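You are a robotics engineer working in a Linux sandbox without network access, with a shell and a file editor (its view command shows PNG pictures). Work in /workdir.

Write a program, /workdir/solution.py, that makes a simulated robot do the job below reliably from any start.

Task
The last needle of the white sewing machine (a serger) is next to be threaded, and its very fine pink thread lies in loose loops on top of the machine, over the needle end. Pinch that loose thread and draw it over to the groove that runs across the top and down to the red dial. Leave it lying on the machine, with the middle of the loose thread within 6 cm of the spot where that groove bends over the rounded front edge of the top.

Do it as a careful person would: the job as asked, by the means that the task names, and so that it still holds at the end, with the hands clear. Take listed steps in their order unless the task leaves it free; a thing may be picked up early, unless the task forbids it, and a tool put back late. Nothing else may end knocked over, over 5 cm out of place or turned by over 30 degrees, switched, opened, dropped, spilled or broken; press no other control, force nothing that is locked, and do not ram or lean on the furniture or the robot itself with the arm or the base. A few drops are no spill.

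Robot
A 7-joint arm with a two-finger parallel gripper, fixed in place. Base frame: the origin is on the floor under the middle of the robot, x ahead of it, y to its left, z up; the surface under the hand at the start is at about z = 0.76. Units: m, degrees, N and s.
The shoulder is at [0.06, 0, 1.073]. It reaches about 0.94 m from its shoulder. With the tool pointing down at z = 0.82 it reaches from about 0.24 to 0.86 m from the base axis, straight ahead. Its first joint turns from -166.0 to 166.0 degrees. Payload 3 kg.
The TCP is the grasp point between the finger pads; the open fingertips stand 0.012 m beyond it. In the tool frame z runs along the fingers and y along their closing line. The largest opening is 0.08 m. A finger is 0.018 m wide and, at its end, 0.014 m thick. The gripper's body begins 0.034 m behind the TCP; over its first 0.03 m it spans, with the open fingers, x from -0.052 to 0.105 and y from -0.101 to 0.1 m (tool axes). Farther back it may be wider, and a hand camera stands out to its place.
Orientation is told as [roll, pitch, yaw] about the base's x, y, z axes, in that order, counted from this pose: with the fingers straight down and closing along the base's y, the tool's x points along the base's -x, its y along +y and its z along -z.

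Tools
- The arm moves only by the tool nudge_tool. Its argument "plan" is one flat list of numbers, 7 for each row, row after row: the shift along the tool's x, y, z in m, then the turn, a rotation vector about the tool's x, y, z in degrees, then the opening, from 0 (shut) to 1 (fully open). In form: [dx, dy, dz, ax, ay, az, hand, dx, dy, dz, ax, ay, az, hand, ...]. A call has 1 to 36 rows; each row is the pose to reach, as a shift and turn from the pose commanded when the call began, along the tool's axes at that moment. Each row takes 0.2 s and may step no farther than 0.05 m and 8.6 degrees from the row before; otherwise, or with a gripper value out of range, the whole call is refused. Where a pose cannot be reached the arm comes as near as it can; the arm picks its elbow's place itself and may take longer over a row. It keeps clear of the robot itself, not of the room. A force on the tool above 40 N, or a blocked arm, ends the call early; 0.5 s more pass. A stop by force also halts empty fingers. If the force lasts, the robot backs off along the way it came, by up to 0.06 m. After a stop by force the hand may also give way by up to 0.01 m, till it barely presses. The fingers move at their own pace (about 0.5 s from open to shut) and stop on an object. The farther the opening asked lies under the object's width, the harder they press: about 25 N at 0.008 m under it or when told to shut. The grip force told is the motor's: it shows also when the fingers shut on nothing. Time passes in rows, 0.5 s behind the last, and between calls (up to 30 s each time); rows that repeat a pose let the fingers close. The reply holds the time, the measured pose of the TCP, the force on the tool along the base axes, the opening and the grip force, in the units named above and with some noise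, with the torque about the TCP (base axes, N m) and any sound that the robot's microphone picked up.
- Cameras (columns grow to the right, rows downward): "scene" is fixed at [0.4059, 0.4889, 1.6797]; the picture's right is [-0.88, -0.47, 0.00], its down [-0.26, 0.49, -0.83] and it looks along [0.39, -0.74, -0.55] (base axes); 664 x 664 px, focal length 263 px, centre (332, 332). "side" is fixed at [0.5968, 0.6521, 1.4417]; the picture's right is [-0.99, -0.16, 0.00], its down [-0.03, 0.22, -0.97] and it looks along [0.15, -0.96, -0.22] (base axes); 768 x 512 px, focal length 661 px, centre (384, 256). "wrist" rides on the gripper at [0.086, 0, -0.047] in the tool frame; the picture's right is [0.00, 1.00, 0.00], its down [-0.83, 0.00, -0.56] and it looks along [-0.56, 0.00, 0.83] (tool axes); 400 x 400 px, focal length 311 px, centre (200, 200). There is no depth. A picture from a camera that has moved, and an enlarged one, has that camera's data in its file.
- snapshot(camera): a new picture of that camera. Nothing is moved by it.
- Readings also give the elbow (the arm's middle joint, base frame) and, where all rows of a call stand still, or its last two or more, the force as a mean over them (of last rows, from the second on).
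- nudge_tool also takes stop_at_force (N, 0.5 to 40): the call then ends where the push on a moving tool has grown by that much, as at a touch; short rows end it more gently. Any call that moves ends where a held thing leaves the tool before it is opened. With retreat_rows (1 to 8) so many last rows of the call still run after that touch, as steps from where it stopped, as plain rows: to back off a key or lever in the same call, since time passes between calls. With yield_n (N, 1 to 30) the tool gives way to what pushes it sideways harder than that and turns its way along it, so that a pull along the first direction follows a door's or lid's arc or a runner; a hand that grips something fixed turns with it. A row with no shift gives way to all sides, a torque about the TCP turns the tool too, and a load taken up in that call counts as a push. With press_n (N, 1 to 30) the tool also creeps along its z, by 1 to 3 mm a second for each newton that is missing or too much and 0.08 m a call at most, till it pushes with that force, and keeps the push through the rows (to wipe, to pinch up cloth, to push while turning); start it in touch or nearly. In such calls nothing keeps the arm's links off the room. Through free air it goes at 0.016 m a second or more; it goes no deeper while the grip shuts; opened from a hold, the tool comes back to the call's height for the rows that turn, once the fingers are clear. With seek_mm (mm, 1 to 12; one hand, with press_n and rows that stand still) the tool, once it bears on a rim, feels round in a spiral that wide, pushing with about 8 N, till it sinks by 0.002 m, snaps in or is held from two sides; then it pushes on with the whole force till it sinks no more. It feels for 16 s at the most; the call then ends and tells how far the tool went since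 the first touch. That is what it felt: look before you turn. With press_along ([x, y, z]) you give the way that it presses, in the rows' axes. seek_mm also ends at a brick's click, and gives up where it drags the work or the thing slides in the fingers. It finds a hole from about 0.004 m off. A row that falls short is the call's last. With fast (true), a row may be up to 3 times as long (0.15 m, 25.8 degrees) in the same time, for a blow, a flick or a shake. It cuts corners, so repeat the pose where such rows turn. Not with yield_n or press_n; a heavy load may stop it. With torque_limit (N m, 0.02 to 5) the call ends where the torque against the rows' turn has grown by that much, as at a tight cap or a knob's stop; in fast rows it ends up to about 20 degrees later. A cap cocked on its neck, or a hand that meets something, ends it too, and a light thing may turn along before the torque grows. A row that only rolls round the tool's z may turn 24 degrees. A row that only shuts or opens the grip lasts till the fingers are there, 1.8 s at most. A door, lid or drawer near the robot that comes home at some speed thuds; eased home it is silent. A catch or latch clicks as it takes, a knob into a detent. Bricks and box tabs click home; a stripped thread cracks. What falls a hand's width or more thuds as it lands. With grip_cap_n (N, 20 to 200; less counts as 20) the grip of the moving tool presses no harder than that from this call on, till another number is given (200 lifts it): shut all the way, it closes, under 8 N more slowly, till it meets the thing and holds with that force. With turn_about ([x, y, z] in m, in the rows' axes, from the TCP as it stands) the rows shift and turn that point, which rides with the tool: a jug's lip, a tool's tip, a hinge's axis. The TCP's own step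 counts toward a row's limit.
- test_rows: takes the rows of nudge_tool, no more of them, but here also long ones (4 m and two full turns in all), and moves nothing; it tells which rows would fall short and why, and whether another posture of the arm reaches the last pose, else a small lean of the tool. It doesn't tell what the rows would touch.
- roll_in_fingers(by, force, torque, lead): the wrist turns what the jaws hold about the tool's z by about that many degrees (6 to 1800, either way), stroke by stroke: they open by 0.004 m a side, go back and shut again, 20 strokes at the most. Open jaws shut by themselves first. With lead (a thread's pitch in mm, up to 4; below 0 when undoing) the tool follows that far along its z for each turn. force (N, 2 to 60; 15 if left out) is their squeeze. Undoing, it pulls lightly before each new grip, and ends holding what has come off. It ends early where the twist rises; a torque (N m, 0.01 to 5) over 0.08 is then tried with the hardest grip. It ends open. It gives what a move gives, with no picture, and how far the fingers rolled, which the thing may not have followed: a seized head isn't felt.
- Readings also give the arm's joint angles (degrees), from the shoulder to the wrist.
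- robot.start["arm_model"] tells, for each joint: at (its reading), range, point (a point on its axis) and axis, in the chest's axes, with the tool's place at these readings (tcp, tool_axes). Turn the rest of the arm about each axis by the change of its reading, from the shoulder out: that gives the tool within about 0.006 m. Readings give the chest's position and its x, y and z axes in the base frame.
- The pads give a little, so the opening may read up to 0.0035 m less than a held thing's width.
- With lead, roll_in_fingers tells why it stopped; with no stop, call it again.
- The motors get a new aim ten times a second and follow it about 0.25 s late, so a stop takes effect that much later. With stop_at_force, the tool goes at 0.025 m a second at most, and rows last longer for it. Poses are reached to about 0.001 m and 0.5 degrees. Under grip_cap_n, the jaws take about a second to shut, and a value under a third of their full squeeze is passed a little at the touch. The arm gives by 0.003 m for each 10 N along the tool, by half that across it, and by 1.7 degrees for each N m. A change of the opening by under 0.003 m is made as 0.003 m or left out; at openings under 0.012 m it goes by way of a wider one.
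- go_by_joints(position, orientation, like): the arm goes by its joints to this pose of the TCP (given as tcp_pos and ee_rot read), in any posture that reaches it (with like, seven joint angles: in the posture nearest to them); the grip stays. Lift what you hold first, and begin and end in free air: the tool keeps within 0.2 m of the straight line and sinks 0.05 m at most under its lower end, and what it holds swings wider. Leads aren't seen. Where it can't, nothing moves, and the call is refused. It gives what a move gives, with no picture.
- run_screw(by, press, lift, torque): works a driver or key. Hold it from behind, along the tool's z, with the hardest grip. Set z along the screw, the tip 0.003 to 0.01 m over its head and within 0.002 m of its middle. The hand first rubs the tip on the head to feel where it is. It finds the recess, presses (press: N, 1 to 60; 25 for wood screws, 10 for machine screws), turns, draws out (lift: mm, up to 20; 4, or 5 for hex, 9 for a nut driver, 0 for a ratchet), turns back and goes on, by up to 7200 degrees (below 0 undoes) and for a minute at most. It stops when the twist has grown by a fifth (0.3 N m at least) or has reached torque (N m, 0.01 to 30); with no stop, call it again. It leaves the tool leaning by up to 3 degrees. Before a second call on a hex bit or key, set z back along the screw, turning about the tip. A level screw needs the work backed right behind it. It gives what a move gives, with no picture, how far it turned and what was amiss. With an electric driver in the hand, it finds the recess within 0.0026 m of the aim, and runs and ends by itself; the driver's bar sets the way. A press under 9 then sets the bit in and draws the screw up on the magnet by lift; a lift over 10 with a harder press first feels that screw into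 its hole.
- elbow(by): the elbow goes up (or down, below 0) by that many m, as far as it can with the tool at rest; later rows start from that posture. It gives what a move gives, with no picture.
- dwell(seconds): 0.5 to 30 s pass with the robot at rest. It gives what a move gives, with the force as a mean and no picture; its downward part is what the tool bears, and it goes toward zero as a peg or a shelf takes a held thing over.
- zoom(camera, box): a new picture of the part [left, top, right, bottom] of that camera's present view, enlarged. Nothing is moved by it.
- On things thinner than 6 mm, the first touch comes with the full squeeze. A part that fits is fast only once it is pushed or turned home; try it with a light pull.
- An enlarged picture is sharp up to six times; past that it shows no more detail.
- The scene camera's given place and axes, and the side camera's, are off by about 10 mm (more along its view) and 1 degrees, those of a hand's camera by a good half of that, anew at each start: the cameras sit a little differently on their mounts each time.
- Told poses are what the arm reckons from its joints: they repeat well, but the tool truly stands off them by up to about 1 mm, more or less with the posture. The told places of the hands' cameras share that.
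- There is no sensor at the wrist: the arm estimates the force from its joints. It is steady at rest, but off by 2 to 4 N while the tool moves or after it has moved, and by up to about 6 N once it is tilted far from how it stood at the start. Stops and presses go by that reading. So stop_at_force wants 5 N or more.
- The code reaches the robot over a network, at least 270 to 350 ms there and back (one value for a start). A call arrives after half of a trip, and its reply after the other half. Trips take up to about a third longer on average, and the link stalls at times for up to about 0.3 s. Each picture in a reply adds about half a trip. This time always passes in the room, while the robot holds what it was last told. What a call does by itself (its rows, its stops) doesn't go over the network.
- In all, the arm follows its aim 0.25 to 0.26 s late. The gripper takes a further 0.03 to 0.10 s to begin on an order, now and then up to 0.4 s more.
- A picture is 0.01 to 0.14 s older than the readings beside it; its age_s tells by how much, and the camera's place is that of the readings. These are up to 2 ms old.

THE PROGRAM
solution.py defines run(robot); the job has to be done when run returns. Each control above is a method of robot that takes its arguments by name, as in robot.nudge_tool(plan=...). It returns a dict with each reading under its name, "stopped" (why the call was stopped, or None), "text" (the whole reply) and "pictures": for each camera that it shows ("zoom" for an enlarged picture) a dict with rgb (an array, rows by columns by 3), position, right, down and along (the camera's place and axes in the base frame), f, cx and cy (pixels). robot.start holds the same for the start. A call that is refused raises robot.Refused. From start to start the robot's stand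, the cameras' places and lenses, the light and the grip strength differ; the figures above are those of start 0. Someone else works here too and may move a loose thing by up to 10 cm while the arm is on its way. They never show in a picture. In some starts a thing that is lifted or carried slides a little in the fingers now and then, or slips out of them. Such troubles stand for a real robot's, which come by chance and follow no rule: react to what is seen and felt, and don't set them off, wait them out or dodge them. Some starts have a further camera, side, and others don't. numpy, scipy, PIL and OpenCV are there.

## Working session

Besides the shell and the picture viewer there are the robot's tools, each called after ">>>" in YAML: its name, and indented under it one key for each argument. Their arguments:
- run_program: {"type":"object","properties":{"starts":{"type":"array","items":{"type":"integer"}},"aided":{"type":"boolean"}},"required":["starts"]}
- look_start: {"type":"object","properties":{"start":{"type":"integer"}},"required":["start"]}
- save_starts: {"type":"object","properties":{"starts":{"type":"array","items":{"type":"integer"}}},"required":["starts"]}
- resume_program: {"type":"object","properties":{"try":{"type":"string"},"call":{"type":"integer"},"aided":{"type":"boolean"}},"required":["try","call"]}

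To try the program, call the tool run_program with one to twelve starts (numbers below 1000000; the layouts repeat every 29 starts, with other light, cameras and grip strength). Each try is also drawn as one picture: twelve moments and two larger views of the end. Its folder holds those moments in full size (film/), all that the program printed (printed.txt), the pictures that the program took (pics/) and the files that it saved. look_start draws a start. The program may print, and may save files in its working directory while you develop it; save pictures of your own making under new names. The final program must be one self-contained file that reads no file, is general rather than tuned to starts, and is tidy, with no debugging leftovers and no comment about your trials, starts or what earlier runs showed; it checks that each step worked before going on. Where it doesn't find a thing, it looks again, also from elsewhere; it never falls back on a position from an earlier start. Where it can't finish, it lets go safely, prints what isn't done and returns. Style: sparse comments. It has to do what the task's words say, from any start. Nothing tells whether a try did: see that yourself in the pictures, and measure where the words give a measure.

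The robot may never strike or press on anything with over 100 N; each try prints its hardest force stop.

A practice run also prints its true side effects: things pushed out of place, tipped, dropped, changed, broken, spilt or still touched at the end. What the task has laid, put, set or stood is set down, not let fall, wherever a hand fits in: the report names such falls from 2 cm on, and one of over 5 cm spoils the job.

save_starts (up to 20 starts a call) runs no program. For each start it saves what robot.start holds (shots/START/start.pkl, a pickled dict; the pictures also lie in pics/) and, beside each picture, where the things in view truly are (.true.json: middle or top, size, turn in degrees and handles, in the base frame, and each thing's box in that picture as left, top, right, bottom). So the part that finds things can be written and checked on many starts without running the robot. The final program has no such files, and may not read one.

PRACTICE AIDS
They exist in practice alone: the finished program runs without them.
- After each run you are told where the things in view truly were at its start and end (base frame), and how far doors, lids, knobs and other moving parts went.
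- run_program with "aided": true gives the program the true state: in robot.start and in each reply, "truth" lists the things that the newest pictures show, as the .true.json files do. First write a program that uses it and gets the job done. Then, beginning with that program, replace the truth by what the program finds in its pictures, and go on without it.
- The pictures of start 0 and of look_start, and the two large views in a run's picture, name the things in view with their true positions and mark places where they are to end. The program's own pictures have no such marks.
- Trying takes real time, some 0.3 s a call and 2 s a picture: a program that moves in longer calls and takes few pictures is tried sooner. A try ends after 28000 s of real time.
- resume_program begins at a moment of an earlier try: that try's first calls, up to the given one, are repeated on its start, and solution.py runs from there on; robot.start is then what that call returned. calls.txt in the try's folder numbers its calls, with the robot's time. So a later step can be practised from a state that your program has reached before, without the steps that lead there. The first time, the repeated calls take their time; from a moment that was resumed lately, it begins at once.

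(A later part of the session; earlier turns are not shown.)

>>> run_program:
  starts: [1001,1002,1003,1004,1005,1006,1007,1008,1009,1010,1011,1012]

```text
start 1001: the program ran to its end; ended at 130 s after 81 calls; force stops 0; side effects: left thread is still touched; picture: runs/021_start1001/film.png
truly, at the start (base frame, m): pink thread middle [0.817, 0.005, 1.075]; serger middle [0.845, -0.102, 1.005], turned -90.0 degrees
truly, at the end (base frame, m): pink thread middle [0.779, -0.072, 1.099]; serger middle [0.845, -0.102, 1.005], turned -90.0 degrees; red tension dial middle [0.741, -0.072, 1.026], turned to 0.0 degrees (shut -60.0, open 60.0); green tension dial middle [0.741, -0.099, 1.026], turned to 0.0 degrees (shut -60.0, open 60.0); yellow tension dial middle [0.741, -0.125, 1.026], turned to 0.0 degrees (shut -60.0, open 60.0); mast thread middle [0.912, -0.088, 1.158]; blue tension dial middle [0.741, -0.151, 1.026], turned to 0.0 degrees (shut -60.0, open 60.0); mast thread middle [0.912, -0.134, 1.158]; needle air button middle [0.746, 0.06, 0.983], slid to -0.0 (shut 0.0, open 0.003); foot pressure dial middle [0.808, 0.107, 1.018], turned to -0.0 degrees (shut -60.0, open 60.0); mast thread middle [0.912, -0.179, 1.158]; mast thread middle [0.912, -0.225, 1.158]; feed thread middle [0.973, -0.09, 1.066]; feed thread middle [0.976, -0.155, 1.066]; presser foot middle [0.789, 0.014, 0.886], slid to -0.0005 (shut -0.001, open 0.005); looper fine-tuning knob middle [0.799, -0.085, 0.878], turned to 0.0 degrees (shut -90.0, open 50.0)
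truly, parts that move: red tension dial turns from -60 (shut) to 60 (open) degrees: -0 at the start, -0 to -0 on the way, 0 at the end; green tension dial turns from -60 (shut) to 60 (open) degrees: -0 at the start, -0 to -0 on the way, 0 at the end; yellow tension dial turns from -60 (shut) to 60 (open) degrees: -0 at the start, -0 to -0 on the way, 0 at the end; blue tension dial turns from -60 (shut) to 60 (open) degrees: -0 at the start, -0 to -0 on the way, 0 at the end; needle air button slides from 0 (shut) to 3 (open) mm: -0 at the start, -0 to -0 on the way, -0 at the end; foot pressure dial turns from -60 (shut) to 60 (open) degrees: -0 at the start, -0 to -0 on the way, -0 at the end; foot lever turns from -8 (shut) to 36 (open) degrees: -0 at the start, -3.6 to -0 on the way, -3.6 at the end; presser foot slides from -1 (shut) to 5 (open) mm: -0 at the start, -0.5 to -0 on the way, -0.5 at the end
Done: the middle of the thread lies 2.2 cm from the bend of the groove.

start 1002: the program ran to its end; ended at 40 s after 27 calls; force stops 0; side effects: none; picture: runs/021_start1002/film.png
truly, at the start (base frame, m): pink thread middle [0.767, 0.105, 1.075]; serger middle [0.796, -0.002, 1.005], turned -90.0 degrees
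truly, at the end (base frame, m): pink thread middle [0.751, 0.026, 1.075]; serger middle [0.796, -0.002, 1.005], turned -90.0 degrees; red tension dial middle [0.691, 0.028, 1.026], turned to -0.0 degrees (shut -60.0, open 60.0); green tension dial middle [0.691, 0.001, 1.026], turned to -0.0 degrees (shut -60.0, open 60.0); yellow tension dial middle [0.691, -0.025, 1.026], turned to -0.0 degrees (shut -60.0, open 60.0); mast thread middle [0.862, 0.012, 1.158]; blue tension dial middle [0.691, -0.051, 1.026], turned to -0.0 degrees (shut -60.0, open 60.0); mast thread middle [0.862, -0.034, 1.158]; needle air button middle [0.696, 0.16, 0.983], slid to -0.0 (shut 0.0, open 0.003); foot pressure dial middle [0.758, 0.207, 1.018], turned to 0.0 degrees (shut -60.0, open 60.0); mast thread middle [0.862, -0.079, 1.158]; mast thread middle [0.862, -0.125, 1.158]; feed thread middle [0.923, 0.01, 1.066]; feed thread middle [0.926, -0.055, 1.066]; presser foot middle [0.739, 0.114, 0.887], slid to -0.0001 (shut -0.001, open 0.005); feed dog middle [0.72, 0.115, 0.869], slid to 0.0 (shut -0.003, open 0.003)
truly, parts that move: red tension dial turns from -60 (shut) to 60 (open) degrees: -0 at the start, -0 to -0 on the way, -0 at the end; green tension dial turns from -60 (shut) to 60 (open) degrees: -0 at the start, -0 to -0 on the way, -0 at the end; yellow tension dial turns from -60 (shut) to 60 (open) degrees: -0 at the start, -0 to -0 on the way, -0 at the end; blue tension dial turns from -60 (shut) to 60 (open) degrees: -0 at the start, -0 to -0 on the way, -0 at the end; needle air button slides from 0 (shut) to 3 (open) mm: -0 at the start, -0 to -0 on the way, -0 at the end; foot pressure dial turns from -60 (shut) to 60 (open) degrees: -0 at the start, -0 to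 -0 on the way, 0 at the end; stitch width dial turns from -60 (shut) to 60 (open) degrees: 0 at the start, 0 to 0 on the way, -0 at the end; presser foot slides from -1 (shut) to 5 (open) mm: -0 at the start, -0.1 to -0 on the way, -0.1 at the end
Done: the middle of the thread lies 2.1 cm from the bend of the groove.

start 1003: the program ran to its end; ended at 41 s after 27 calls; force stops 0; side effects: none; picture: runs/021_start1003/film.png
truly, at the start (base frame, m): pink thread middle [0.767, 0.055, 1.075]; serger middle [0.795, -0.052, 1.005], turned -90.0 degrees
truly, at the end (base frame, m): pink thread middle [0.763, -0.027, 1.075]; serger middle [0.795, -0.052, 1.005], turned -90.0 degrees; red tension dial middle [0.691, -0.022, 1.026], turned to 0.0 degrees (shut -60.0, open 60.0); green tension dial middle [0.691, -0.049, 1.026], turned to 0.0 degrees (shut -60.0, open 60.0); yellow tension dial middle [0.691, -0.075, 1.026], turned to 0.0 degrees (shut -60.0, open 60.0); mast thread middle [0.862, -0.038, 1.158]; blue tension dial middle [0.691, -0.101, 1.026], turned to 0.0 degrees (shut -60.0, open 60.0); mast thread middle [0.862, -0.084, 1.158]; needle air button middle [0.696, 0.11, 0.983], slid to -0.0 (shut 0.0, open 0.003); foot pressure dial middle [0.758, 0.157, 1.018], turned to -0.0 degrees (shut -60.0, open 60.0); mast thread middle [0.862, -0.129, 1.158]; mast thread middle [0.862, -0.175, 1.158]; feed thread middle [0.923, -0.04, 1.066]; feed thread middle [0.926, -0.105, 1.066]; presser foot middle [0.739, 0.064, 0.887], slid to -0.0001 (shut -0.001, open 0.005); looper fine-tuning knob middle [0.749, -0.035, 0.878], turned to 0.0 degrees (shut -90.0, open 50.0)
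truly, parts that move: red tension dial turns from -60 (shut) to 60 (open) degrees: -0 at the start, -0 to -0 on the way, 0 at the end; green tension dial turns from -60 (shut) to 60 (open) degrees: -0 at the start, -0 to -0 on the way, 0 at the end; yellow tension dial turns from -60 (shut) to 60 (open) degrees: -0 at the start, -0 to -0 on the way, 0 at the end; blue tension dial turns from -60 (shut) to 60 (open) degrees: -0 at the start, -0 to -0 on the way, 0 at the end; needle air button slides from 0 (shut) to 3 (open) mm: -0 at the start, -0 to -0 on the way, -0 at the end; foot pressure dial turns from -60 (shut) to 60 (open) degrees: -0 at the start, -0 to -0 on the way, -0 at the end; presser foot slides from -1 (shut) to 5 (open) mm: -0 at the start, -0.1 to -0 on the way, -0.1 at the end; foot lever turns from -8 (shut) to 36 (open) degrees: -0 at the start, -0.6 to -0 on the way, -0.6 at the end
Done: the middle of the thread lies 3.6 cm from the bend of the groove.

start 1004: the program ran to its end; ended at 47 s after 29 calls; force stops 0; side effects: none; picture: runs/021_start1004/film.png
truly, at the start (base frame, m): pink thread middle [0.817, 0.005, 1.075]; serger middle [0.845, -0.102, 1.005], turned -90.0 degrees
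truly, at the end (base frame, m): pink thread middle [0.8, -0.08, 1.075]; serger middle [0.845, -0.102, 1.005], turned -90.0 degrees; red tension dial middle [0.741, -0.072, 1.026], turned to -0.0 degrees (shut -60.0, open 60.0); green tension dial middle [0.741, -0.099, 1.026], turned to -0.0 degrees (shut -60.0, open 60.0); yellow tension dial middle [0.741, -0.125, 1.026], turned to -0.0 degrees (shut -60.0, open 60.0); mast thread middle [0.912, -0.088, 1.158]; blue tension dial middle [0.741, -0.151, 1.026], turned to -0.0 degrees (shut -60.0, open 60.0); mast thread middle [0.912, -0.134, 1.158]; needle air button middle [0.746, 0.06, 0.983], slid to -0.0 (shut 0.0, open 0.003); foot pressure dial middle [0.808, 0.107, 1.018], turned to 0.0 degrees (shut -60.0, open 60.0); mast thread middle [0.912, -0.179, 1.158]; mast thread middle [0.912, -0.225, 1.158]; feed thread middle [0.973, -0.09, 1.066]; feed thread middle [0.976, -0.155, 1.066]; presser foot middle [0.789, 0.014, 0.887], slid to -0.0001 (shut -0.001, open 0.005); looper fine-tuning knob middle [0.799, -0.085, 0.878], turned to -0.0 degrees (shut -90.0, open 50.0)
truly, parts that move: red tension dial turns from -60 (shut) to 60 (open) degrees: -0 at the start, -0 to -0 on the way, -0 at the end; green tension dial turns from -60 (shut) to 60 (open) degrees: -0 at the start, -0 to -0 on the way, -0 at the end; yellow tension dial turns from -60 (shut) to 60 (open) degrees: -0 at the start, -0 to -0 on the way, -0 at the end; blue tension dial turns from -60 (shut) to 60 (open) degrees: -0 at the start, -0 to -0 on the way, -0 at the end; needle air button slides from 0 (shut) to 3 (open) mm: -0 at the start, -0 to -0 on the way, -0 at the end; foot pressure dial turns from -60 (shut) to 60 (open) degrees: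 -0 at the start, -0 to -0 on the way, 0 at the end; presser foot slides from -1 (shut) to 5 (open) mm: -0 at the start, -0.1 to -0 on the way, -0.1 at the end; foot lever turns from -8 (shut) to 36 (open) degrees: -0 at the start, -0.7 to -0 on the way, -0.7 at the end
Done: the middle of the thread lies 2.5 cm from the bend of the groove.

start 1005: the program ran to its end; ended at 43 s after 27 calls; force stops 0; side effects: none; picture: runs/021_start1005/film.png
truly, at the start (base frame, m): pink thread middle [0.767, 0.105, 1.075]; serger middle [0.796, -0.002, 1.005], turned -90.0 degrees
truly, at the end (base frame, m): pink thread middle [0.758, 0.023, 1.074]; serger middle [0.796, -0.002, 1.005], turned -90.0 degrees; red tension dial middle [0.691, 0.028, 1.026], turned to 0.0 degrees (shut -60.0, open 60.0); green tension dial middle [0.691, 0.001, 1.026], turned to 0.0 degrees (shut -60.0, open 60.0); yellow tension dial middle [0.691, -0.025, 1.026], turned to 0.0 degrees (shut -60.0, open 60.0); mast thread middle [0.862, 0.012, 1.158]; blue tension dial middle [0.691, -0.051, 1.026], turned to 0.0 degrees (shut -60.0, open 60.0); mast thread middle [0.862, -0.034, 1.158]; needle air button middle [0.696, 0.16, 0.983], slid to -0.0 (shut 0.0, open 0.003); foot pressure dial middle [0.758, 0.207, 1.018], turned to -0.0 degrees (shut -60.0, open 60.0); mast thread middle [0.862, -0.079, 1.158]; mast thread middle [0.862, -0.125, 1.158]; feed thread middle [0.923, 0.01, 1.066]; feed thread middle [0.926, -0.055, 1.066]; presser foot middle [0.739, 0.114, 0.887], slid to -0.0001 (shut -0.001, open 0.005); looper fine-tuning knob middle [0.749, 0.015, 0.878], turned to 0.0 degrees (shut -90.0, open 50.0)
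truly, parts that move: red tension dial turns from -60 (shut) to 60 (open) degrees: -0 at the start, -0 to -0 on the way, 0 at the end; green tension dial turns from -60 (shut) to 60 (open) degrees: -0 at the start, -0 to -0 on the way, 0 at the end; yellow tension dial turns from -60 (shut) to 60 (open) degrees: -0 at the start, -0 to -0 on the way, 0 at the end; blue tension dial turns from -60 (shut) to 60 (open) degrees: -0 at the start, -0 to -0 on the way, 0 at the end; needle air button slides from 0 (shut) to 3 (open) mm: -0 at the start, -0 to -0 on the way, -0 at the end; foot pressure dial turns from -60 (shut) to 60 (open) degrees: -0 at the start, -0 to -0 on the way, -0 at the end; presser foot slides from -1 (shut) to 5 (open) mm: -0 at the start, -0.1 to -0 on the way, -0.1 at the end; foot lever turns from -8 (shut) to 36 (open) degrees: -0 at the start, -0.6 to -0 on the way, -0.6 at the end
Done: the middle of the thread lies 3.1 cm from the bend of the groove.

start 1006: the program ran to its end; ended at 38 s after 27 calls; force stops 0; side effects: none; picture: runs/021_start1006/film.png
truly, at the start (base frame, m): pink thread middle [0.767, 0.055, 1.075]; serger middle [0.795, -0.052, 1.005], turned -90.0 degrees
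truly, at the end (base frame, m): pink thread middle [0.756, -0.026, 1.075]; serger middle [0.795, -0.052, 1.005], turned -90.0 degrees; red tension dial middle [0.691, -0.022, 1.026], turned to -0.0 degrees (shut -60.0, open 60.0); green tension dial middle [0.691, -0.049, 1.026], turned to -0.0 degrees (shut -60.0, open 60.0); yellow tension dial middle [0.691, -0.075, 1.026], turned to -0.0 degrees (shut -60.0, open 60.0); mast thread middle [0.862, -0.038, 1.158]; blue tension dial middle [0.691, -0.101, 1.026], turned to -0.0 degrees (shut -60.0, open 60.0); mast thread middle [0.862, -0.084, 1.158]; needle air button middle [0.696, 0.11, 0.983], slid to -0.0 (shut 0.0, open 0.003); foot pressure dial middle [0.758, 0.157, 1.018], turned to -0.0 degrees (shut -60.0, open 60.0); mast thread middle [0.862, -0.129, 1.158]; mast thread middle [0.862, -0.175, 1.158]; feed thread middle [0.923, -0.04, 1.066]; feed thread middle [0.926, -0.105, 1.066]; presser foot middle [0.739, 0.064, 0.887], slid to -0.0001 (shut -0.001, open 0.005); feed dog middle [0.72, 0.065, 0.869], slid to 0.0 (shut -0.003, open 0.003)
truly, parts that move: red tension dial turns from -60 (shut) to 60 (open) degrees: -0 at the start, -0 to -0 on the way, -0 at the end; green tension dial turns from -60 (shut) to 60 (open) degrees: -0 at the start, -0 to -0 on the way, -0 at the end; yellow tension dial turns from -60 (shut) to 60 (open) degrees: -0 at the start, -0 to -0 on the way, -0 at the end; blue tension dial turns from -60 (shut) to 60 (open) degrees: -0 at the start, -0 to -0 on the way, -0 at the end; needle air button slides from 0 (shut) to 3 (open) mm: -0 at the start, -0 to -0 on the way, -0 at the end; foot pressure dial turns from -60 (shut) to 60 (open) degrees: -0 at the start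, -0 to -0 on the way, -0 at the end; presser foot slides from -1 (shut) to 5 (open) mm: -0 at the start, -0.1 to -0 on the way, -0.1 at the end; foot lever turns from -8 (shut) to 36 (open) degrees: -0 at the start, -0.6 to -0 on the way, -0.6 at the end
Done: the middle of the thread lies 3.0 cm from the bend of the groove.

start 1007: the program ran to its end; ended at 40 s after 27 calls; force stops 0; side effects: none; picture: runs/021_start1007/film.png
truly, at the start (base frame, m): pink thread middle [0.767, 0.105, 1.075]; serger middle [0.796, -0.002, 1.005], turned -90.0 degrees
truly, at the end (base frame, m): pink thread middle [0.756, 0.026, 1.074]; serger middle [0.796, -0.002, 1.005], turned -90.0 degrees; red tension dial middle [0.691, 0.028, 1.026], turned to 0.0 degrees (shut -60.0, open 60.0); green tension dial middle [0.691, 0.002, 1.026], turned to 0.0 degrees (shut -60.0, open 60.0); yellow tension dial middle [0.691, -0.025, 1.026], turned to 0.0 degrees (shut -60.0, open 60.0); mast thread middle [0.862, 0.012, 1.158]; blue tension dial middle [0.691, -0.051, 1.026], turned to 0.0 degrees (shut -60.0, open 60.0); mast thread middle [0.862, -0.033, 1.158]; needle air button middle [0.696, 0.16, 0.983], slid to -0.0 (shut 0.0, open 0.003); foot pressure dial middle [0.758, 0.207, 1.018], turned to 0.0 degrees (shut -60.0, open 60.0); mast thread middle [0.862, -0.079, 1.158]; mast thread middle [0.862, -0.125, 1.158]; feed thread middle [0.923, 0.01, 1.066]; feed thread middle [0.926, -0.055, 1.066]; presser foot middle [0.739, 0.114, 0.887], slid to -0.0001 (shut -0.001, open 0.005); looper fine-tuning knob middle [0.749, 0.015, 0.878], turned to 0.0 degrees (shut -90.0, open 50.0)
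truly, parts that move: red tension dial turns from -60 (shut) to 60 (open) degrees: -0 at the start, -0 to -0 on the way, 0 at the end; green tension dial turns from -60 (shut) to 60 (open) degrees: -0 at the start, -0 to -0 on the way, 0 at the end; yellow tension dial turns from -60 (shut) to 60 (open) degrees: -0 at the start, -0 to -0 on the way, 0 at the end; blue tension dial turns from -60 (shut) to 60 (open) degrees: -0 at the start, -0 to -0 on the way, 0 at the end; needle air button slides from 0 (shut) to 3 (open) mm: -0 at the start, -0 to -0 on the way, -0 at the end; foot pressure dial turns from -60 (shut) to 60 (open) degrees: -0 at the start, -0 to -0 on the way, 0 at the end; stitch width dial turns from -60 (shut) to 60 (open) degrees: 0 at the start, 0 to 0 on the way, -0 at the end; presser foot slides from -1 (shut) to 5 (open) mm: -0 at the start, -0.1 to -0 on the way, -0.1 at the end
Done: the middle of the thread lies 3.4 cm from the bend of the groove.

start 1008: the program ran to its end; ended at 38 s after 27 calls; force stops 0; side effects: none; picture: runs/021_start1008/film.png
truly, at the start (base frame, m): pink thread middle [0.767, 0.055, 1.075]; serger middle [0.795, -0.052, 1.005], turned -90.0 degrees
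truly, at the end (base frame, m): pink thread middle [0.76, -0.023, 1.075]; serger middle [0.795, -0.052, 1.005], turned -90.0 degrees; red tension dial middle [0.691, -0.022, 1.026], turned to -0.0 degrees (shut -60.0, open 60.0); green tension dial middle [0.691, -0.049, 1.026], turned to -0.0 degrees (shut -60.0, open 60.0); mast thread middle [0.862, -0.038, 1.158]; yellow tension dial middle [0.691, -0.075, 1.026], turned to -0.0 degrees (shut -60.0, open 60.0); blue tension dial middle [0.691, -0.101, 1.026], turned to -0.0 degrees (shut -60.0, open 60.0); mast thread middle [0.862, -0.084, 1.158]; needle air button middle [0.696, 0.11, 0.983], slid to -0.0 (shut 0.0, open 0.003); foot pressure dial middle [0.758, 0.157, 1.018], turned to -0.0 degrees (shut -60.0, open 60.0); mast thread middle [0.862, -0.129, 1.158]; mast thread middle [0.862, -0.175, 1.158]; feed thread middle [0.923, -0.04, 1.066]; feed thread middle [0.926, -0.105, 1.066]; presser foot middle [0.739, 0.064, 0.887], slid to -0.0001 (shut -0.001, open 0.005); looper fine-tuning knob middle [0.749, -0.035, 0.878], turned to -0.0 degrees (shut -90.0, open 50.0)
truly, parts that move: red tension dial turns from -60 (shut) to 60 (open) degrees: -0 at the start, -0 to -0 on the way, -0 at the end; green tension dial turns from -60 (shut) to 60 (open) degrees: -0 at the start, -0 to -0 on the way, -0 at the end; yellow tension dial turns from -60 (shut) to 60 (open) degrees: -0 at the start, -0 to -0 on the way, -0 at the end; blue tension dial turns from -60 (shut) to 60 (open) degrees: -0 at the start, -0 to -0 on the way, -0 at the end; needle air button slides from 0 (shut) to 3 (open) mm: -0 at the start, -0 to -0 on the way, -0 at the end; foot pressure dial turns from -60 (shut) to 60 (open)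 degrees: -0 at the start, -0 to -0 on the way, -0 at the end; presser foot slides from -1 (shut) to 5 (open) mm: -0 at the start, -0.1 to -0 on the way, -0.1 at the end; foot lever turns from -8 (shut) to 36 (open) degrees: -0 at the start, -0.6 to -0 on the way, -0.6 at the end
Done: the middle of the thread lies 3.4 cm from the bend of the groove.

start 1009: the program ran to its end; ended at 41 s after 27 calls; force stops 0; side effects: none; picture: runs/021_start1009/film.png
truly, at the start (base frame, m): pink thread middle [0.767, 0.055, 1.075]; serger middle [0.796, -0.052, 1.005], turned -90.0 degrees
truly, at the end (base frame, m): pink thread middle [0.751, -0.026, 1.075]; serger middle [0.796, -0.052, 1.005], turned -90.0 degrees; red tension dial middle [0.691, -0.022, 1.026], turned to -0.0 degrees (shut -60.0, open 60.0); green tension dial middle [0.691, -0.048, 1.026], turned to -0.0 degrees (shut -60.0, open 60.0); yellow tension dial middle [0.691, -0.075, 1.026], turned to -0.0 degrees (shut -60.0, open 60.0); mast thread middle [0.862, -0.038, 1.158]; blue tension dial middle [0.691, -0.101, 1.026], turned to -0.0 degrees (shut -60.0, open 60.0); mast thread middle [0.862, -0.083, 1.158]; needle air button middle [0.696, 0.11, 0.983], slid to -0.0 (shut 0.0, open 0.003); foot pressure dial middle [0.758, 0.157, 1.018], turned to -0.0 degrees (shut -60.0, open 60.0); mast thread middle [0.862, -0.129, 1.158]; mast thread middle [0.862, -0.175, 1.158]; feed thread middle [0.923, -0.04, 1.066]; feed thread middle [0.926, -0.105, 1.066]; presser foot middle [0.739, 0.064, 0.887], slid to -0.0001 (shut -0.001, open 0.005); looper fine-tuning knob middle [0.749, -0.035, 0.878], turned to -0.0 degrees (shut -90.0, open 50.0)
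truly, parts that move: red tension dial turns from -60 (shut) to 60 (open) degrees: -0 at the start, -0 to -0 on the way, -0 at the end; green tension dial turns from -60 (shut) to 60 (open) degrees: -0 at the start, -0 to -0 on the way, -0 at the end; yellow tension dial turns from -60 (shut) to 60 (open) degrees: -0 at the start, -0 to -0 on the way, -0 at the end; blue tension dial turns from -60 (shut) to 60 (open) degrees: -0 at the start, -0 to -0 on the way, -0 at the end; needle air button slides from 0 (shut) to 3 (open) mm: -0 at the start, -0 to -0 on the way, -0 at the end; foot pressure dial turns from -60 (shut) to 60 (open) degrees: -0 at the start, -0 to -0 on the way, -0 at the end; stitch width dial turns from -60 (shut) to 60 (open) degrees: 0 at the start, 0 to 0 on the way, 0 at the end; presser foot slides from -1 (shut) to 5 (open) mm: -0 at the start, -0.1 to -0 on the way, -0.1 at the end
Done: the middle of the thread lies 2.0 cm from the bend of the groove.

start 1010: the program ran to its end; ended at 40 s after 27 calls; force stops 0; side effects: none; picture: runs/021_start1010/film.png
truly, at the start (base frame, m): pink thread middle [0.767, 0.055, 1.075]; serger middle [0.796, -0.052, 1.005], turned -90.0 degrees
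truly, at the end (base frame, m): pink thread middle [0.764, -0.028, 1.075]; serger middle [0.796, -0.052, 1.005], turned -90.0 degrees; red tension dial middle [0.691, -0.022, 1.026], turned to -0.0 degrees (shut -60.0, open 60.0); green tension dial middle [0.691, -0.048, 1.026], turned to -0.0 degrees (shut -60.0, open 60.0); yellow tension dial middle [0.691, -0.075, 1.026], turned to -0.0 degrees (shut -60.0, open 60.0); mast thread middle [0.862, -0.038, 1.158]; blue tension dial middle [0.691, -0.101, 1.026], turned to -0.0 degrees (shut -60.0, open 60.0); mast thread middle [0.862, -0.083, 1.158]; needle air button middle [0.696, 0.11, 0.983], slid to -0.0 (shut 0.0, open 0.003); foot pressure dial middle [0.758, 0.157, 1.018], turned to -0.0 degrees (shut -60.0, open 60.0); mast thread middle [0.862, -0.129, 1.158]; mast thread middle [0.862, -0.175, 1.158]; feed thread middle [0.923, -0.04, 1.066]; feed thread middle [0.926, -0.105, 1.066]; presser foot middle [0.739, 0.064, 0.887], slid to -0.0001 (shut -0.001, open 0.005); looper fine-tuning knob middle [0.749, -0.035, 0.878], turned to -0.0 degrees (shut -90.0, open 50.0)
truly, parts that move: red tension dial turns from -60 (shut) to 60 (open) degrees: -0 at the start, -0 to -0 on the way, -0 at the end; green tension dial turns from -60 (shut) to 60 (open) degrees: -0 at the start, -0 to -0 on the way, -0 at the end; yellow tension dial turns from -60 (shut) to 60 (open) degrees: -0 at the start, -0 to -0 on the way, -0 at the end; blue tension dial turns from -60 (shut) to 60 (open) degrees: -0 at the start, -0 to -0 on the way, -0 at the end; needle air button slides from 0 (shut) to 3 (open) mm: -0 at the start, -0 to -0 on the way, -0 at the end; foot pressure dial turns from -60 (shut) to 60 (open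) degrees: -0 at the start, -0 to -0 on the way, -0 at the end; stitch width dial turns from -60 (shut) to 60 (open) degrees: 0 at the start, 0 to 0 on the way, 0 at the end; presser foot slides from -1 (shut) to 5 (open) mm: -0 at the start, -0.1 to -0 on the way, -0.1 at the end
Done: the middle of the thread lies 3.4 cm from the bend of the groove.

start 1011: the program ran to its end; ended at 41 s after 27 calls; force stops 0; side effects: none; picture: runs/021_start1011/film.png
truly, at the start (base frame, m): pink thread middle [0.767, 0.055, 1.075]; serger middle [0.795, -0.052, 1.005], turned -90.0 degrees
truly, at the end (base frame, m): pink thread middle [0.761, -0.018, 1.074]; serger middle [0.795, -0.052, 1.005], turned -90.0 degrees; red tension dial middle [0.691, -0.022, 1.026], turned to -0.0 degrees (shut -60.0, open 60.0); green tension dial middle [0.691, -0.049, 1.026], turned to -0.0 degrees (shut -60.0, open 60.0); yellow tension dial middle [0.691, -0.075, 1.026], turned to -0.0 degrees (shut -60.0, open 60.0); mast thread middle [0.862, -0.038, 1.158]; blue tension dial middle [0.691, -0.101, 1.026], turned to -0.0 degrees (shut -60.0, open 60.0); mast thread middle [0.862, -0.084, 1.158]; needle air button middle [0.696, 0.11, 0.983], slid to -0.0 (shut 0.0, open 0.003); foot pressure dial middle [0.758, 0.157, 1.018], turned to 0.0 degrees (shut -60.0, open 60.0); mast thread middle [0.862, -0.129, 1.158]; mast thread middle [0.862, -0.175, 1.158]; feed thread middle [0.923, -0.04, 1.066]; feed thread middle [0.926, -0.105, 1.066]; presser foot middle [0.739, 0.064, 0.887], slid to -0.0001 (shut -0.001, open 0.005); looper fine-tuning knob middle [0.749, -0.035, 0.878], turned to -0.0 degrees (shut -90.0, open 50.0)
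truly, parts that move: red tension dial turns from -60 (shut) to 60 (open) degrees: -0 at the start, -0 to -0 on the way, -0 at the end; green tension dial turns from -60 (shut) to 60 (open) degrees: -0 at the start, -0 to -0 on the way, -0 at the end; yellow tension dial turns from -60 (shut) to 60 (open) degrees: -0 at the start, -0 to -0 on the way, -0 at the end; blue tension dial turns from -60 (shut) to 60 (open) degrees: -0 at the start, -0 to -0 on the way, -0 at the end; needle air button slides from 0 (shut) to 3 (open) mm: -0 at the start, -0 to -0 on the way, -0 at the end; foot pressure dial turns from -60 (shut) to 60 (open) degrees: -0 at the start, -0 to -0 on the way, 0 at the end; presser foot slides from -1 (shut) to 5 (open) mm: -0 at the start, -0.1 to -0 on the way, -0.1 at the end; foot lever turns from -8 (shut) to 36 (open) degrees: -0 at the start, -0.7 to -0 on the way, -0.7 at the end
Done: the middle of the thread lies 3.6 cm from the bend of the groove.

start 1012: the program ran to its end; ended at 41 s after 27 calls; force stops 0; side effects: none; picture: runs/021_start1012/film.png
truly, at the start (base frame, m): pink thread middle [0.767, 0.055, 1.075]; serger middle [0.795, -0.052, 1.005], turned -90.0 degrees
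truly, at the end (base frame, m): pink thread middle [0.756, -0.027, 1.075]; serger middle [0.795, -0.052, 1.005], turned -90.0 degrees; red tension dial middle [0.691, -0.022, 1.026], turned to 0.0 degrees (shut -60.0, open 60.0); green tension dial middle [0.691, -0.049, 1.026], turned to 0.0 degrees (shut -60.0, open 60.0); yellow tension dial middle [0.691, -0.075, 1.026], turned to 0.0 degrees (shut -60.0, open 60.0); mast thread middle [0.862, -0.038, 1.158]; blue tension dial middle [0.691, -0.101, 1.026], turned to 0.0 degrees (shut -60.0, open 60.0); mast thread middle [0.862, -0.084, 1.158]; needle air button middle [0.696, 0.11, 0.983], slid to -0.0 (shut 0.0, open 0.003); foot pressure dial middle [0.758, 0.157, 1.018], turned to 0.0 degrees (shut -60.0, open 60.0); mast thread middle [0.862, -0.129, 1.158]; mast thread middle [0.862, -0.175, 1.158]; feed thread middle [0.923, -0.04, 1.066]; feed thread middle [0.926, -0.105, 1.066]; presser foot middle [0.739, 0.064, 0.887], slid to -0.0001 (shut -0.001, open 0.005); looper fine-tuning knob middle [0.749, -0.035, 0.878], turned to 0.0 degrees (shut -90.0, open 50.0)
truly, parts that move: red tension dial turns from -60 (shut) to 60 (open) degrees: -0 at the start, -0 to -0 on the way, 0 at the end; green tension dial turns from -60 (shut) to 60 (open) degrees: -0 at the start, -0 to -0 on the way, 0 at the end; yellow tension dial turns from -60 (shut) to 60 (open) degrees: -0 at the start, -0 to -0 on the way, 0 at the end; blue tension dial turns from -60 (shut) to 60 (open) degrees: -0 at the start, -0 to -0 on the way, 0 at the end; needle air button slides from 0 (shut) to 3 (open) mm: -0 at the start, -0 to -0 on the way, -0 at the end; foot pressure dial turns from -60 (shut) to 60 (open) degrees: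 -0 at the start, -0 to -0 on the way, 0 at the end; stitch width dial turns from -60 (shut) to 60 (open) degrees: 0 at the start, 0 to 0 on the way, -0 at the end; presser foot slides from -1 (shut) to 5 (open) mm: -0 at the start, -0.1 to -0 on the way, -0.1 at the end
Done: the middle of the thread lies 2.5 cm from the bend of the groove.
```

```bash
cd /workdir && cat runs/021_start1001/calls.txt | cut -c1-200 | sed -n 1,90p; ls runs/021_start1001/pics | grep png | tr '\n' ' '
```

```text
1 2.4 s nudge_tool
2 2.8 s zoom
3 3.3 s zoom
4 5.0 s nudge_tool
5 5.4 s zoom
6 6.0 s zoom
7 6.5 s zoom
8 7.4 s test_rows
9 11.2 s nudge_tool
10 12.9 s nudge_tool
11 16.4 s nudge_tool
12 20.9 s nudge_tool
13 23.0 s nudge_tool
14 25.3 s nudge_tool
15 25.7 s zoom
16 28.7 s nudge_tool
17 29.1 s zoom
18 31.7 s nudge_tool
19 32.1 s zoom
20 34.4 s nudge_tool
21 36.2 s nudge_tool
22 37.9 s nudge_tool
23 38.3 s zoom
24 40.1 s nudge_tool
25 43.0 s nudge_tool
26 44.6 s nudge_tool
27 46.3 s nudge_tool
28 46.6 s zoom
29 48.5 s nudge_tool
30 50.6 s nudge_tool
31 52.2 s nudge_tool
32 53.7 s nudge_tool
33 55.5 s nudge_tool
34 55.9 s zoom
35 57.5 s nudge_tool
36 60.9 s nudge_tool
37 63.0 s nudge_tool
38 64.7 s nudge_tool
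39 66.2 s nudge_tool
40 68.2 s nudge_tool
41 68.6 s zoom
42 70.5 s nudge_tool
43 73.0 s nudge_tool
44 74.7 s nudge_tool
45 76.3 s nudge_tool
46 76.7 s zoom
47 78.6 s nudge_tool
48 80.8 s nudge_tool
49 82.2 s nudge_tool
50 83.7 s nudge_tool
51 85.5 s nudge_tool
52 85.9 s zoom
53 87.7 s nudge_tool
54 89.8 s nudge_tool
55 91.9 s nudge_tool
56 93.6 s nudge_tool
57 95.0 s nudge_tool
58 96.9 s nudge_tool
59 97.2 s zoom
60 98.9 s nudge_tool
61 101.7 s nudge_tool
62 103.3 s nudge_tool
63 105.0 s nudge_tool
64 105.4 s zoom
65 107.2 s nudge_tool
66 109.4 s nudge_tool
67 110.9 s nudge_tool
68 112.3 s nudge_tool
69 114.2 s nudge_tool
70 114.6 s zoom
71 116.2 s nudge_tool
72 118.3 s nudge_tool
73 120.3 s nudge_tool
74 122.0 s nudge_tool
75 123.4 s nudge_tool
76 125.3 s nudge_tool
77 125.7 s zoom
78 128.3 s nudge_tool
79 128.7 s zoom
80 129.2 s zoom
81 129.8 s zoom
000_scene.png 000_side.png 000_wrist.png 002_zoom.png 003_zoom.png 006_zoom.png 007_zoom.png 008_zoom.png 019_zoom.png 022_zoom.png 024_zoom.png 029_zoom.png 036_zoom.png 043_zoom.png 053_zoom.png 059_zoom.png 066_zoom.png 075_zoom.png 082_zoom.png 089_zoom.png 098_zoom.png 100_zoom.png 101_zoom.png 102_zoom.png 
```

```bash
cd /workdir && cat > ms.py <<'EOF'
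import sys,numpy as np,cv2
size,cols=int(sys.argv[1]),int(sys.argv[2]); ims=[]
for f in sys.argv[3:]:
    im=cv2.imread(f); im=cv2.resize(im,(size,size),interpolation=cv2.INTER_AREA)
    im=np.clip(im.astype(float)*min(2.5,190/np.percentile(im,85)),0,255).astype(np.uint8)
    cv2.putText(im,f.split('/')[-1][:3],(4,14),0,0.5,(0,255,255),1); ims.append(im)
while len(ims)%cols: ims.append(np.zeros_like(ims[0]))
cv2.imwrite('pics/a.png',np.vstack([np.hstack(ims[i:i+cols]) for i in range(0,len(ims),cols)]))
EOF
P=runs/021_start1001/pics; python3 ms.py 400 4 $P/0{22,24,29,36,43,53,59,66,75,82,89,98}_zoom.png
```

```text
(no output)
```

View /workdir/pics/a.png

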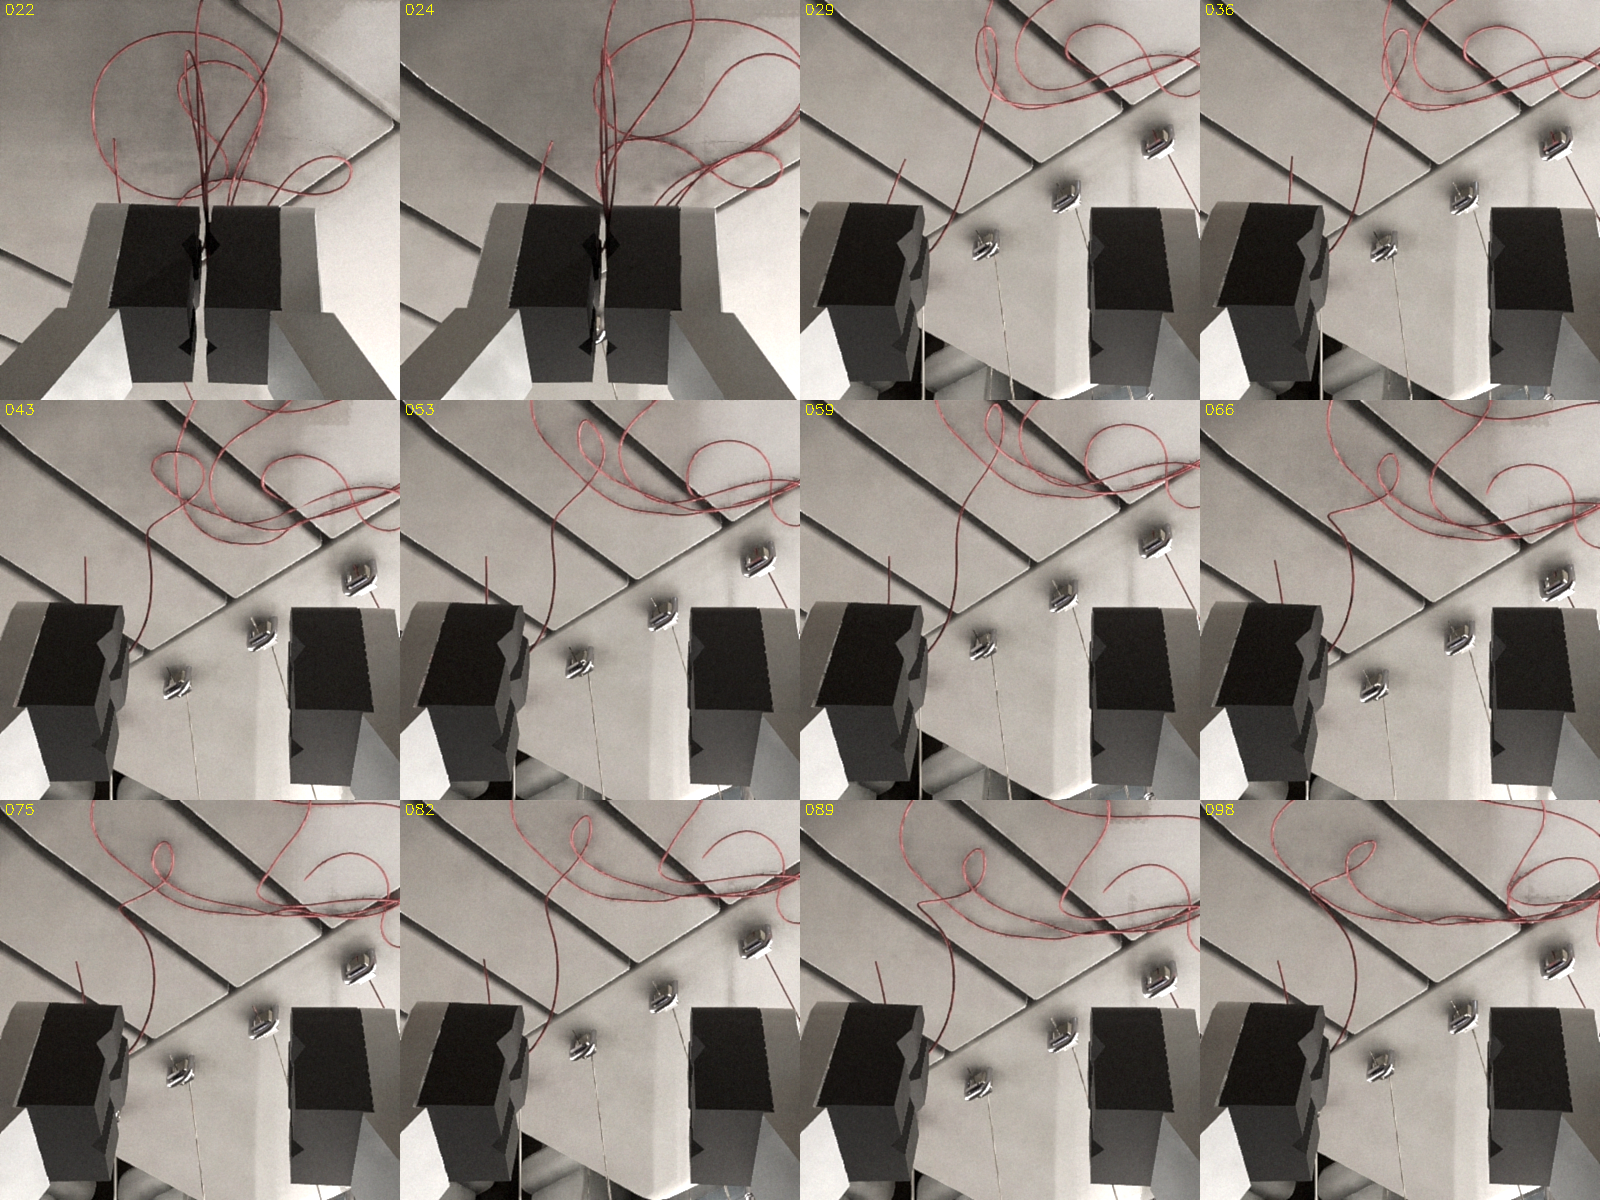

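```bash
cd /workdir && python3 - <<'EOF'
import cv2,numpy as np
P='runs/021_start1001/pics/'
out=[]
for n,(x0,x1) in (('002',(0.2,0.8)),('019',(0.2,0.8)),('029',(0.0,0.6))):
    im=cv2.imread(P+n+'_zoom.png'); s=len(im); print(s)
    im=im[int(.38*s):int(.98*s),int(x0*s):int(x1*s)]
    im=(255*(im/255.)**0.5).astype(np.uint8)
    out.append(cv2.resize(im,(600,600),interpolation=cv2.INTER_CUBIC))
cv2.imwrite('pics/a.png',np.hstack(out))
EOF
P=runs/021_start1001/pics; python3 - <<'EOF'
import cv2,numpy as np
P='/workdir/runs/021_start1001/pics/'
cv2.imwrite('/workdir/pics/b.png',np.hstack([cv2.resize(cv2.imread(P+n+'_zoom.png'),(520,520),interpolation=cv2.INTER_AREA) for n in ('008','007','006')]))
EOF
```

```text
400
400
400
```

View /workdir/pics/a.png

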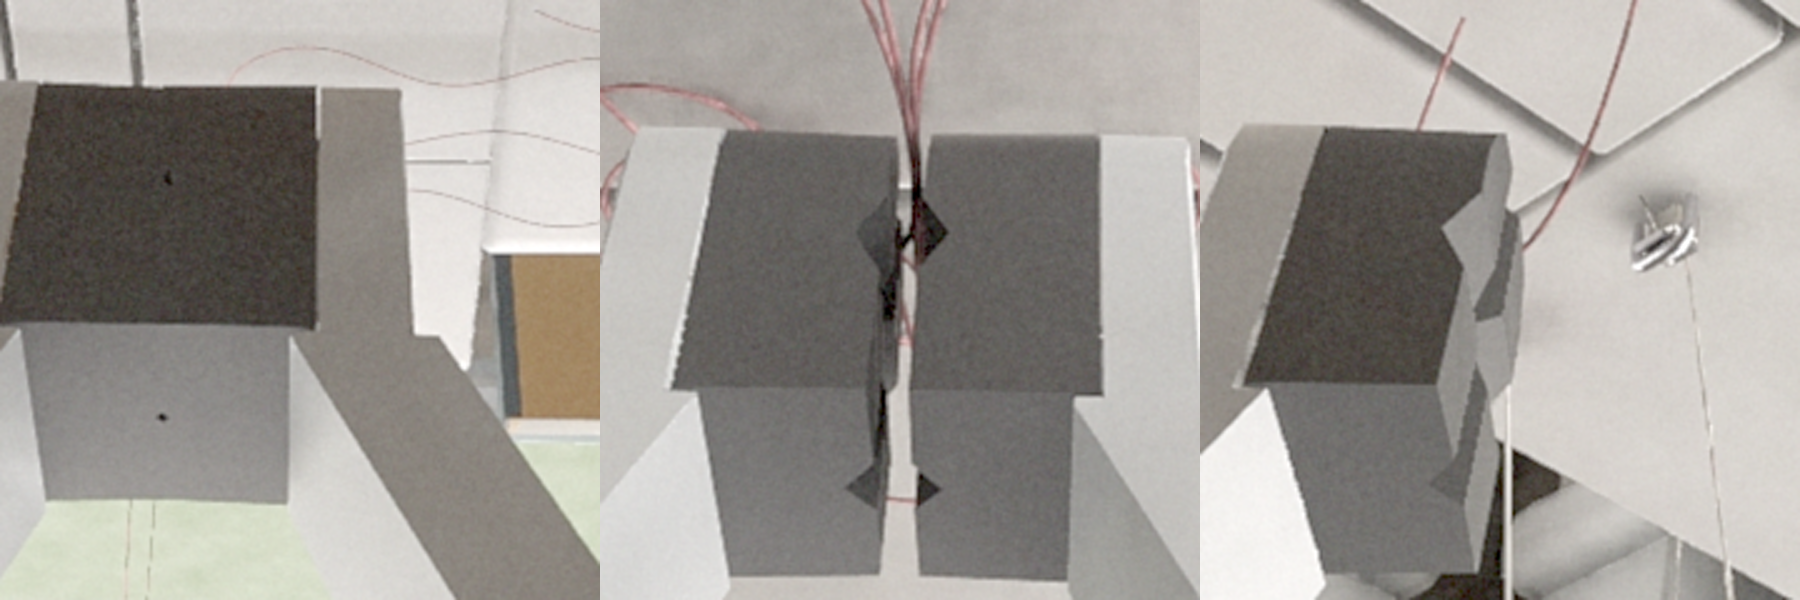

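View /workdir/pics/b.png

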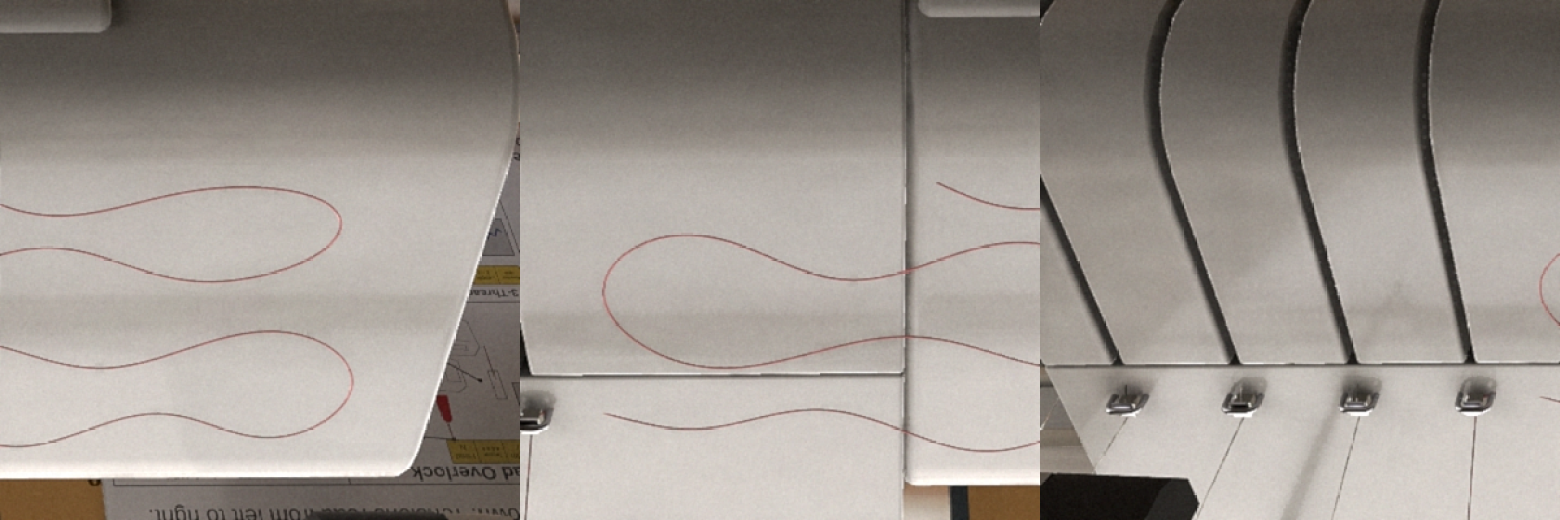

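```bash
cd /workdir && cat > t10.py <<'EOF'
import pickle,glob,numpy as np,cv2,sys
ims=[]
for run,i in (('017_start28',30),('017_start32',30),('017_start36',30),('017_start37',30),('019_start48',29),('020_start64',29),('020_start70',29)):
    R=pickle.load(open(f'runs/{run}/rec.pkl','rb'))
    im=R[i][2]['pictures']['zoom']['rgb'][...,::-1]
    im=np.clip(im.astype(float)*min(2.5,190/np.percentile(im,85)),0,255).astype(np.uint8).copy()
    cv2.putText(im,run,(4,14),0,0.5,(0,255,255),1); ims.append(im)
ims.append(np.zeros_like(ims[0]))
cv2.imwrite('pics/a.png',np.vstack([np.hstack(ims[:4]),np.hstack(ims[4:])]))
EOF
python3 t10.py; cat e11.py
```

```text
import json
VAR = {'A1.64': [(0.00164, 5)], 'B2.3': [(0.0023, 5)], 'C5.5-2.0': [(0.0055, 5), (0.002, 3)], 'D3.0': [(0.003, 5)]}
REC = ['pin', 'gentle', 'sidepin', 'stamp']
def run(robot):
    def thing(r, n): return [t for t in r['truth'] if t['name'] == n][0]
    h = Hand(robot)
    m = Machine(np.array(thing(robot.start, 'serger')['centre']) + [-0.105, 0.03, 0.0697], [0, 1])
    k0 = int(abs(robot.start['tcp_pos'][1]) * 1e4); nrec = k0
    h.move(*m.pose((0.03, 0.11), 0.08, -90)); robot.zoom(camera='wrist', box=[0, 0, 400, 400])
    def th():
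        t = thing(h.reading, 'pink thread'); return np.array(t['centre']) - m.origin, t['top_z'] - m.origin[2]
    def touch(p, yaw=-90):
        h.move(*m.pose(p, 0.007, yaw), 0.015); h.touch_down(0.013)
    res = []
    try:
        for k in range(12):
            name = list(VAR)[(k0 + k) % len(VAR)]
            c0, _ = th(); p = np.array([0.071, float(np.clip(c0[1] + 0.02, 0.085, 0.12))])
            h.opening = 0.08; h.move(*m.pose(p, 0.014, -90), 0.02); touch(p)
            rec = dict(v=name, k=k, tz=round(h.position[2] - m.origin[2] - TIP, 4), g=[], rec=[]); res.append(rec)
            for o, f in VAR[name]:
                h.grip(o, press_n=f, grip_cap_n=20); rec['g'].append((h.reading['opening'], h.reading['grasp_force']))
            rec['top0'] = round(th()[1], 3)
            h.move(*m.pose(p + (0, -0.022), 0.018, -90), 0.006); rec['g'].append((h.reading['opening'], h.reading['grasp_force']))
            rec['top1'] = round(th()[1], 3)
            h.move(*m.pose((0.068, 0.03), 0.018, -45), 0.006); h.move(*m.pose((0.066, -0.005), 0.018, -35), 0.006)
            c, t = th(); rec['far'] = (round(c[1], 3), round(t, 3))
            if t < 0.012:
                h.move(*m.pose((0.066, 0.06), 0.018, -90), 0.02)
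            else:
                h.move(*m.pose((0.07, 0.06), 0.018, -90), 0.008)
            q = np.array([0.071, 0.125])
            h.move(*m.pose(q - (0, 0.015), 0.018, -90), 0.008); rec['back'] = round(th()[1], 3)
            h.move(*m.pose(q, 0.006, -90), 0.004); h.grip(0.024)
            def stuck():
                h.opening = 0.024; h.move(*m.pose(q, 0.024, -90), 0.01); h.grip(0.024); return bool(th()[1] > 0.017)
            st = rec['stuck'] = stuck()
            if st: robot.zoom(camera='wrist', box=[100, 200, 300, 400])
            while st and len(rec['rec']) < 8:
                r = REC[nrec % len(REC)]; nrec += 1
                if r == 'pin':
                    h.grip(0.005); touch(q); h.grip(0.04, press_n=8)
                if r == 'gentle':
                    h.move(*m.pose(q, 0.008, -90), 0.01); h.grip(0.00164); h.grip(0.024)
                if r == 'sidepin':
                    h.grip(0.005); h.move(*m.pose(q, 0.018, -50), 0.01); touch(q - (0.012, 0), -50); h.grip(0.04, press_n=8)
                if r == 'stamp':
                    touch(q); h.grip(0.024, press_n=15)
                st = stuck(); rec['rec'].append((r, not st))
            c, t = th(); rec['c'] = list(np.round(c, 3))
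            if st or abs(c[0] - 0.071) > 0.025 or c[2] < -0.003 or c[1] < 0.05: break
    except NotDone as e:
        res.append(dict(v='err', e=str(e)))
    json.dump(res, open('res.json', 'w'))
    h.move(*m.pose((0.0, 0.12), 0.1, -90)); h.move(*m.pose((-0.3, 0.25), 0.25, -120))
    robot.zoom(camera='wrist', box=[0, 0, 40, 40])
```

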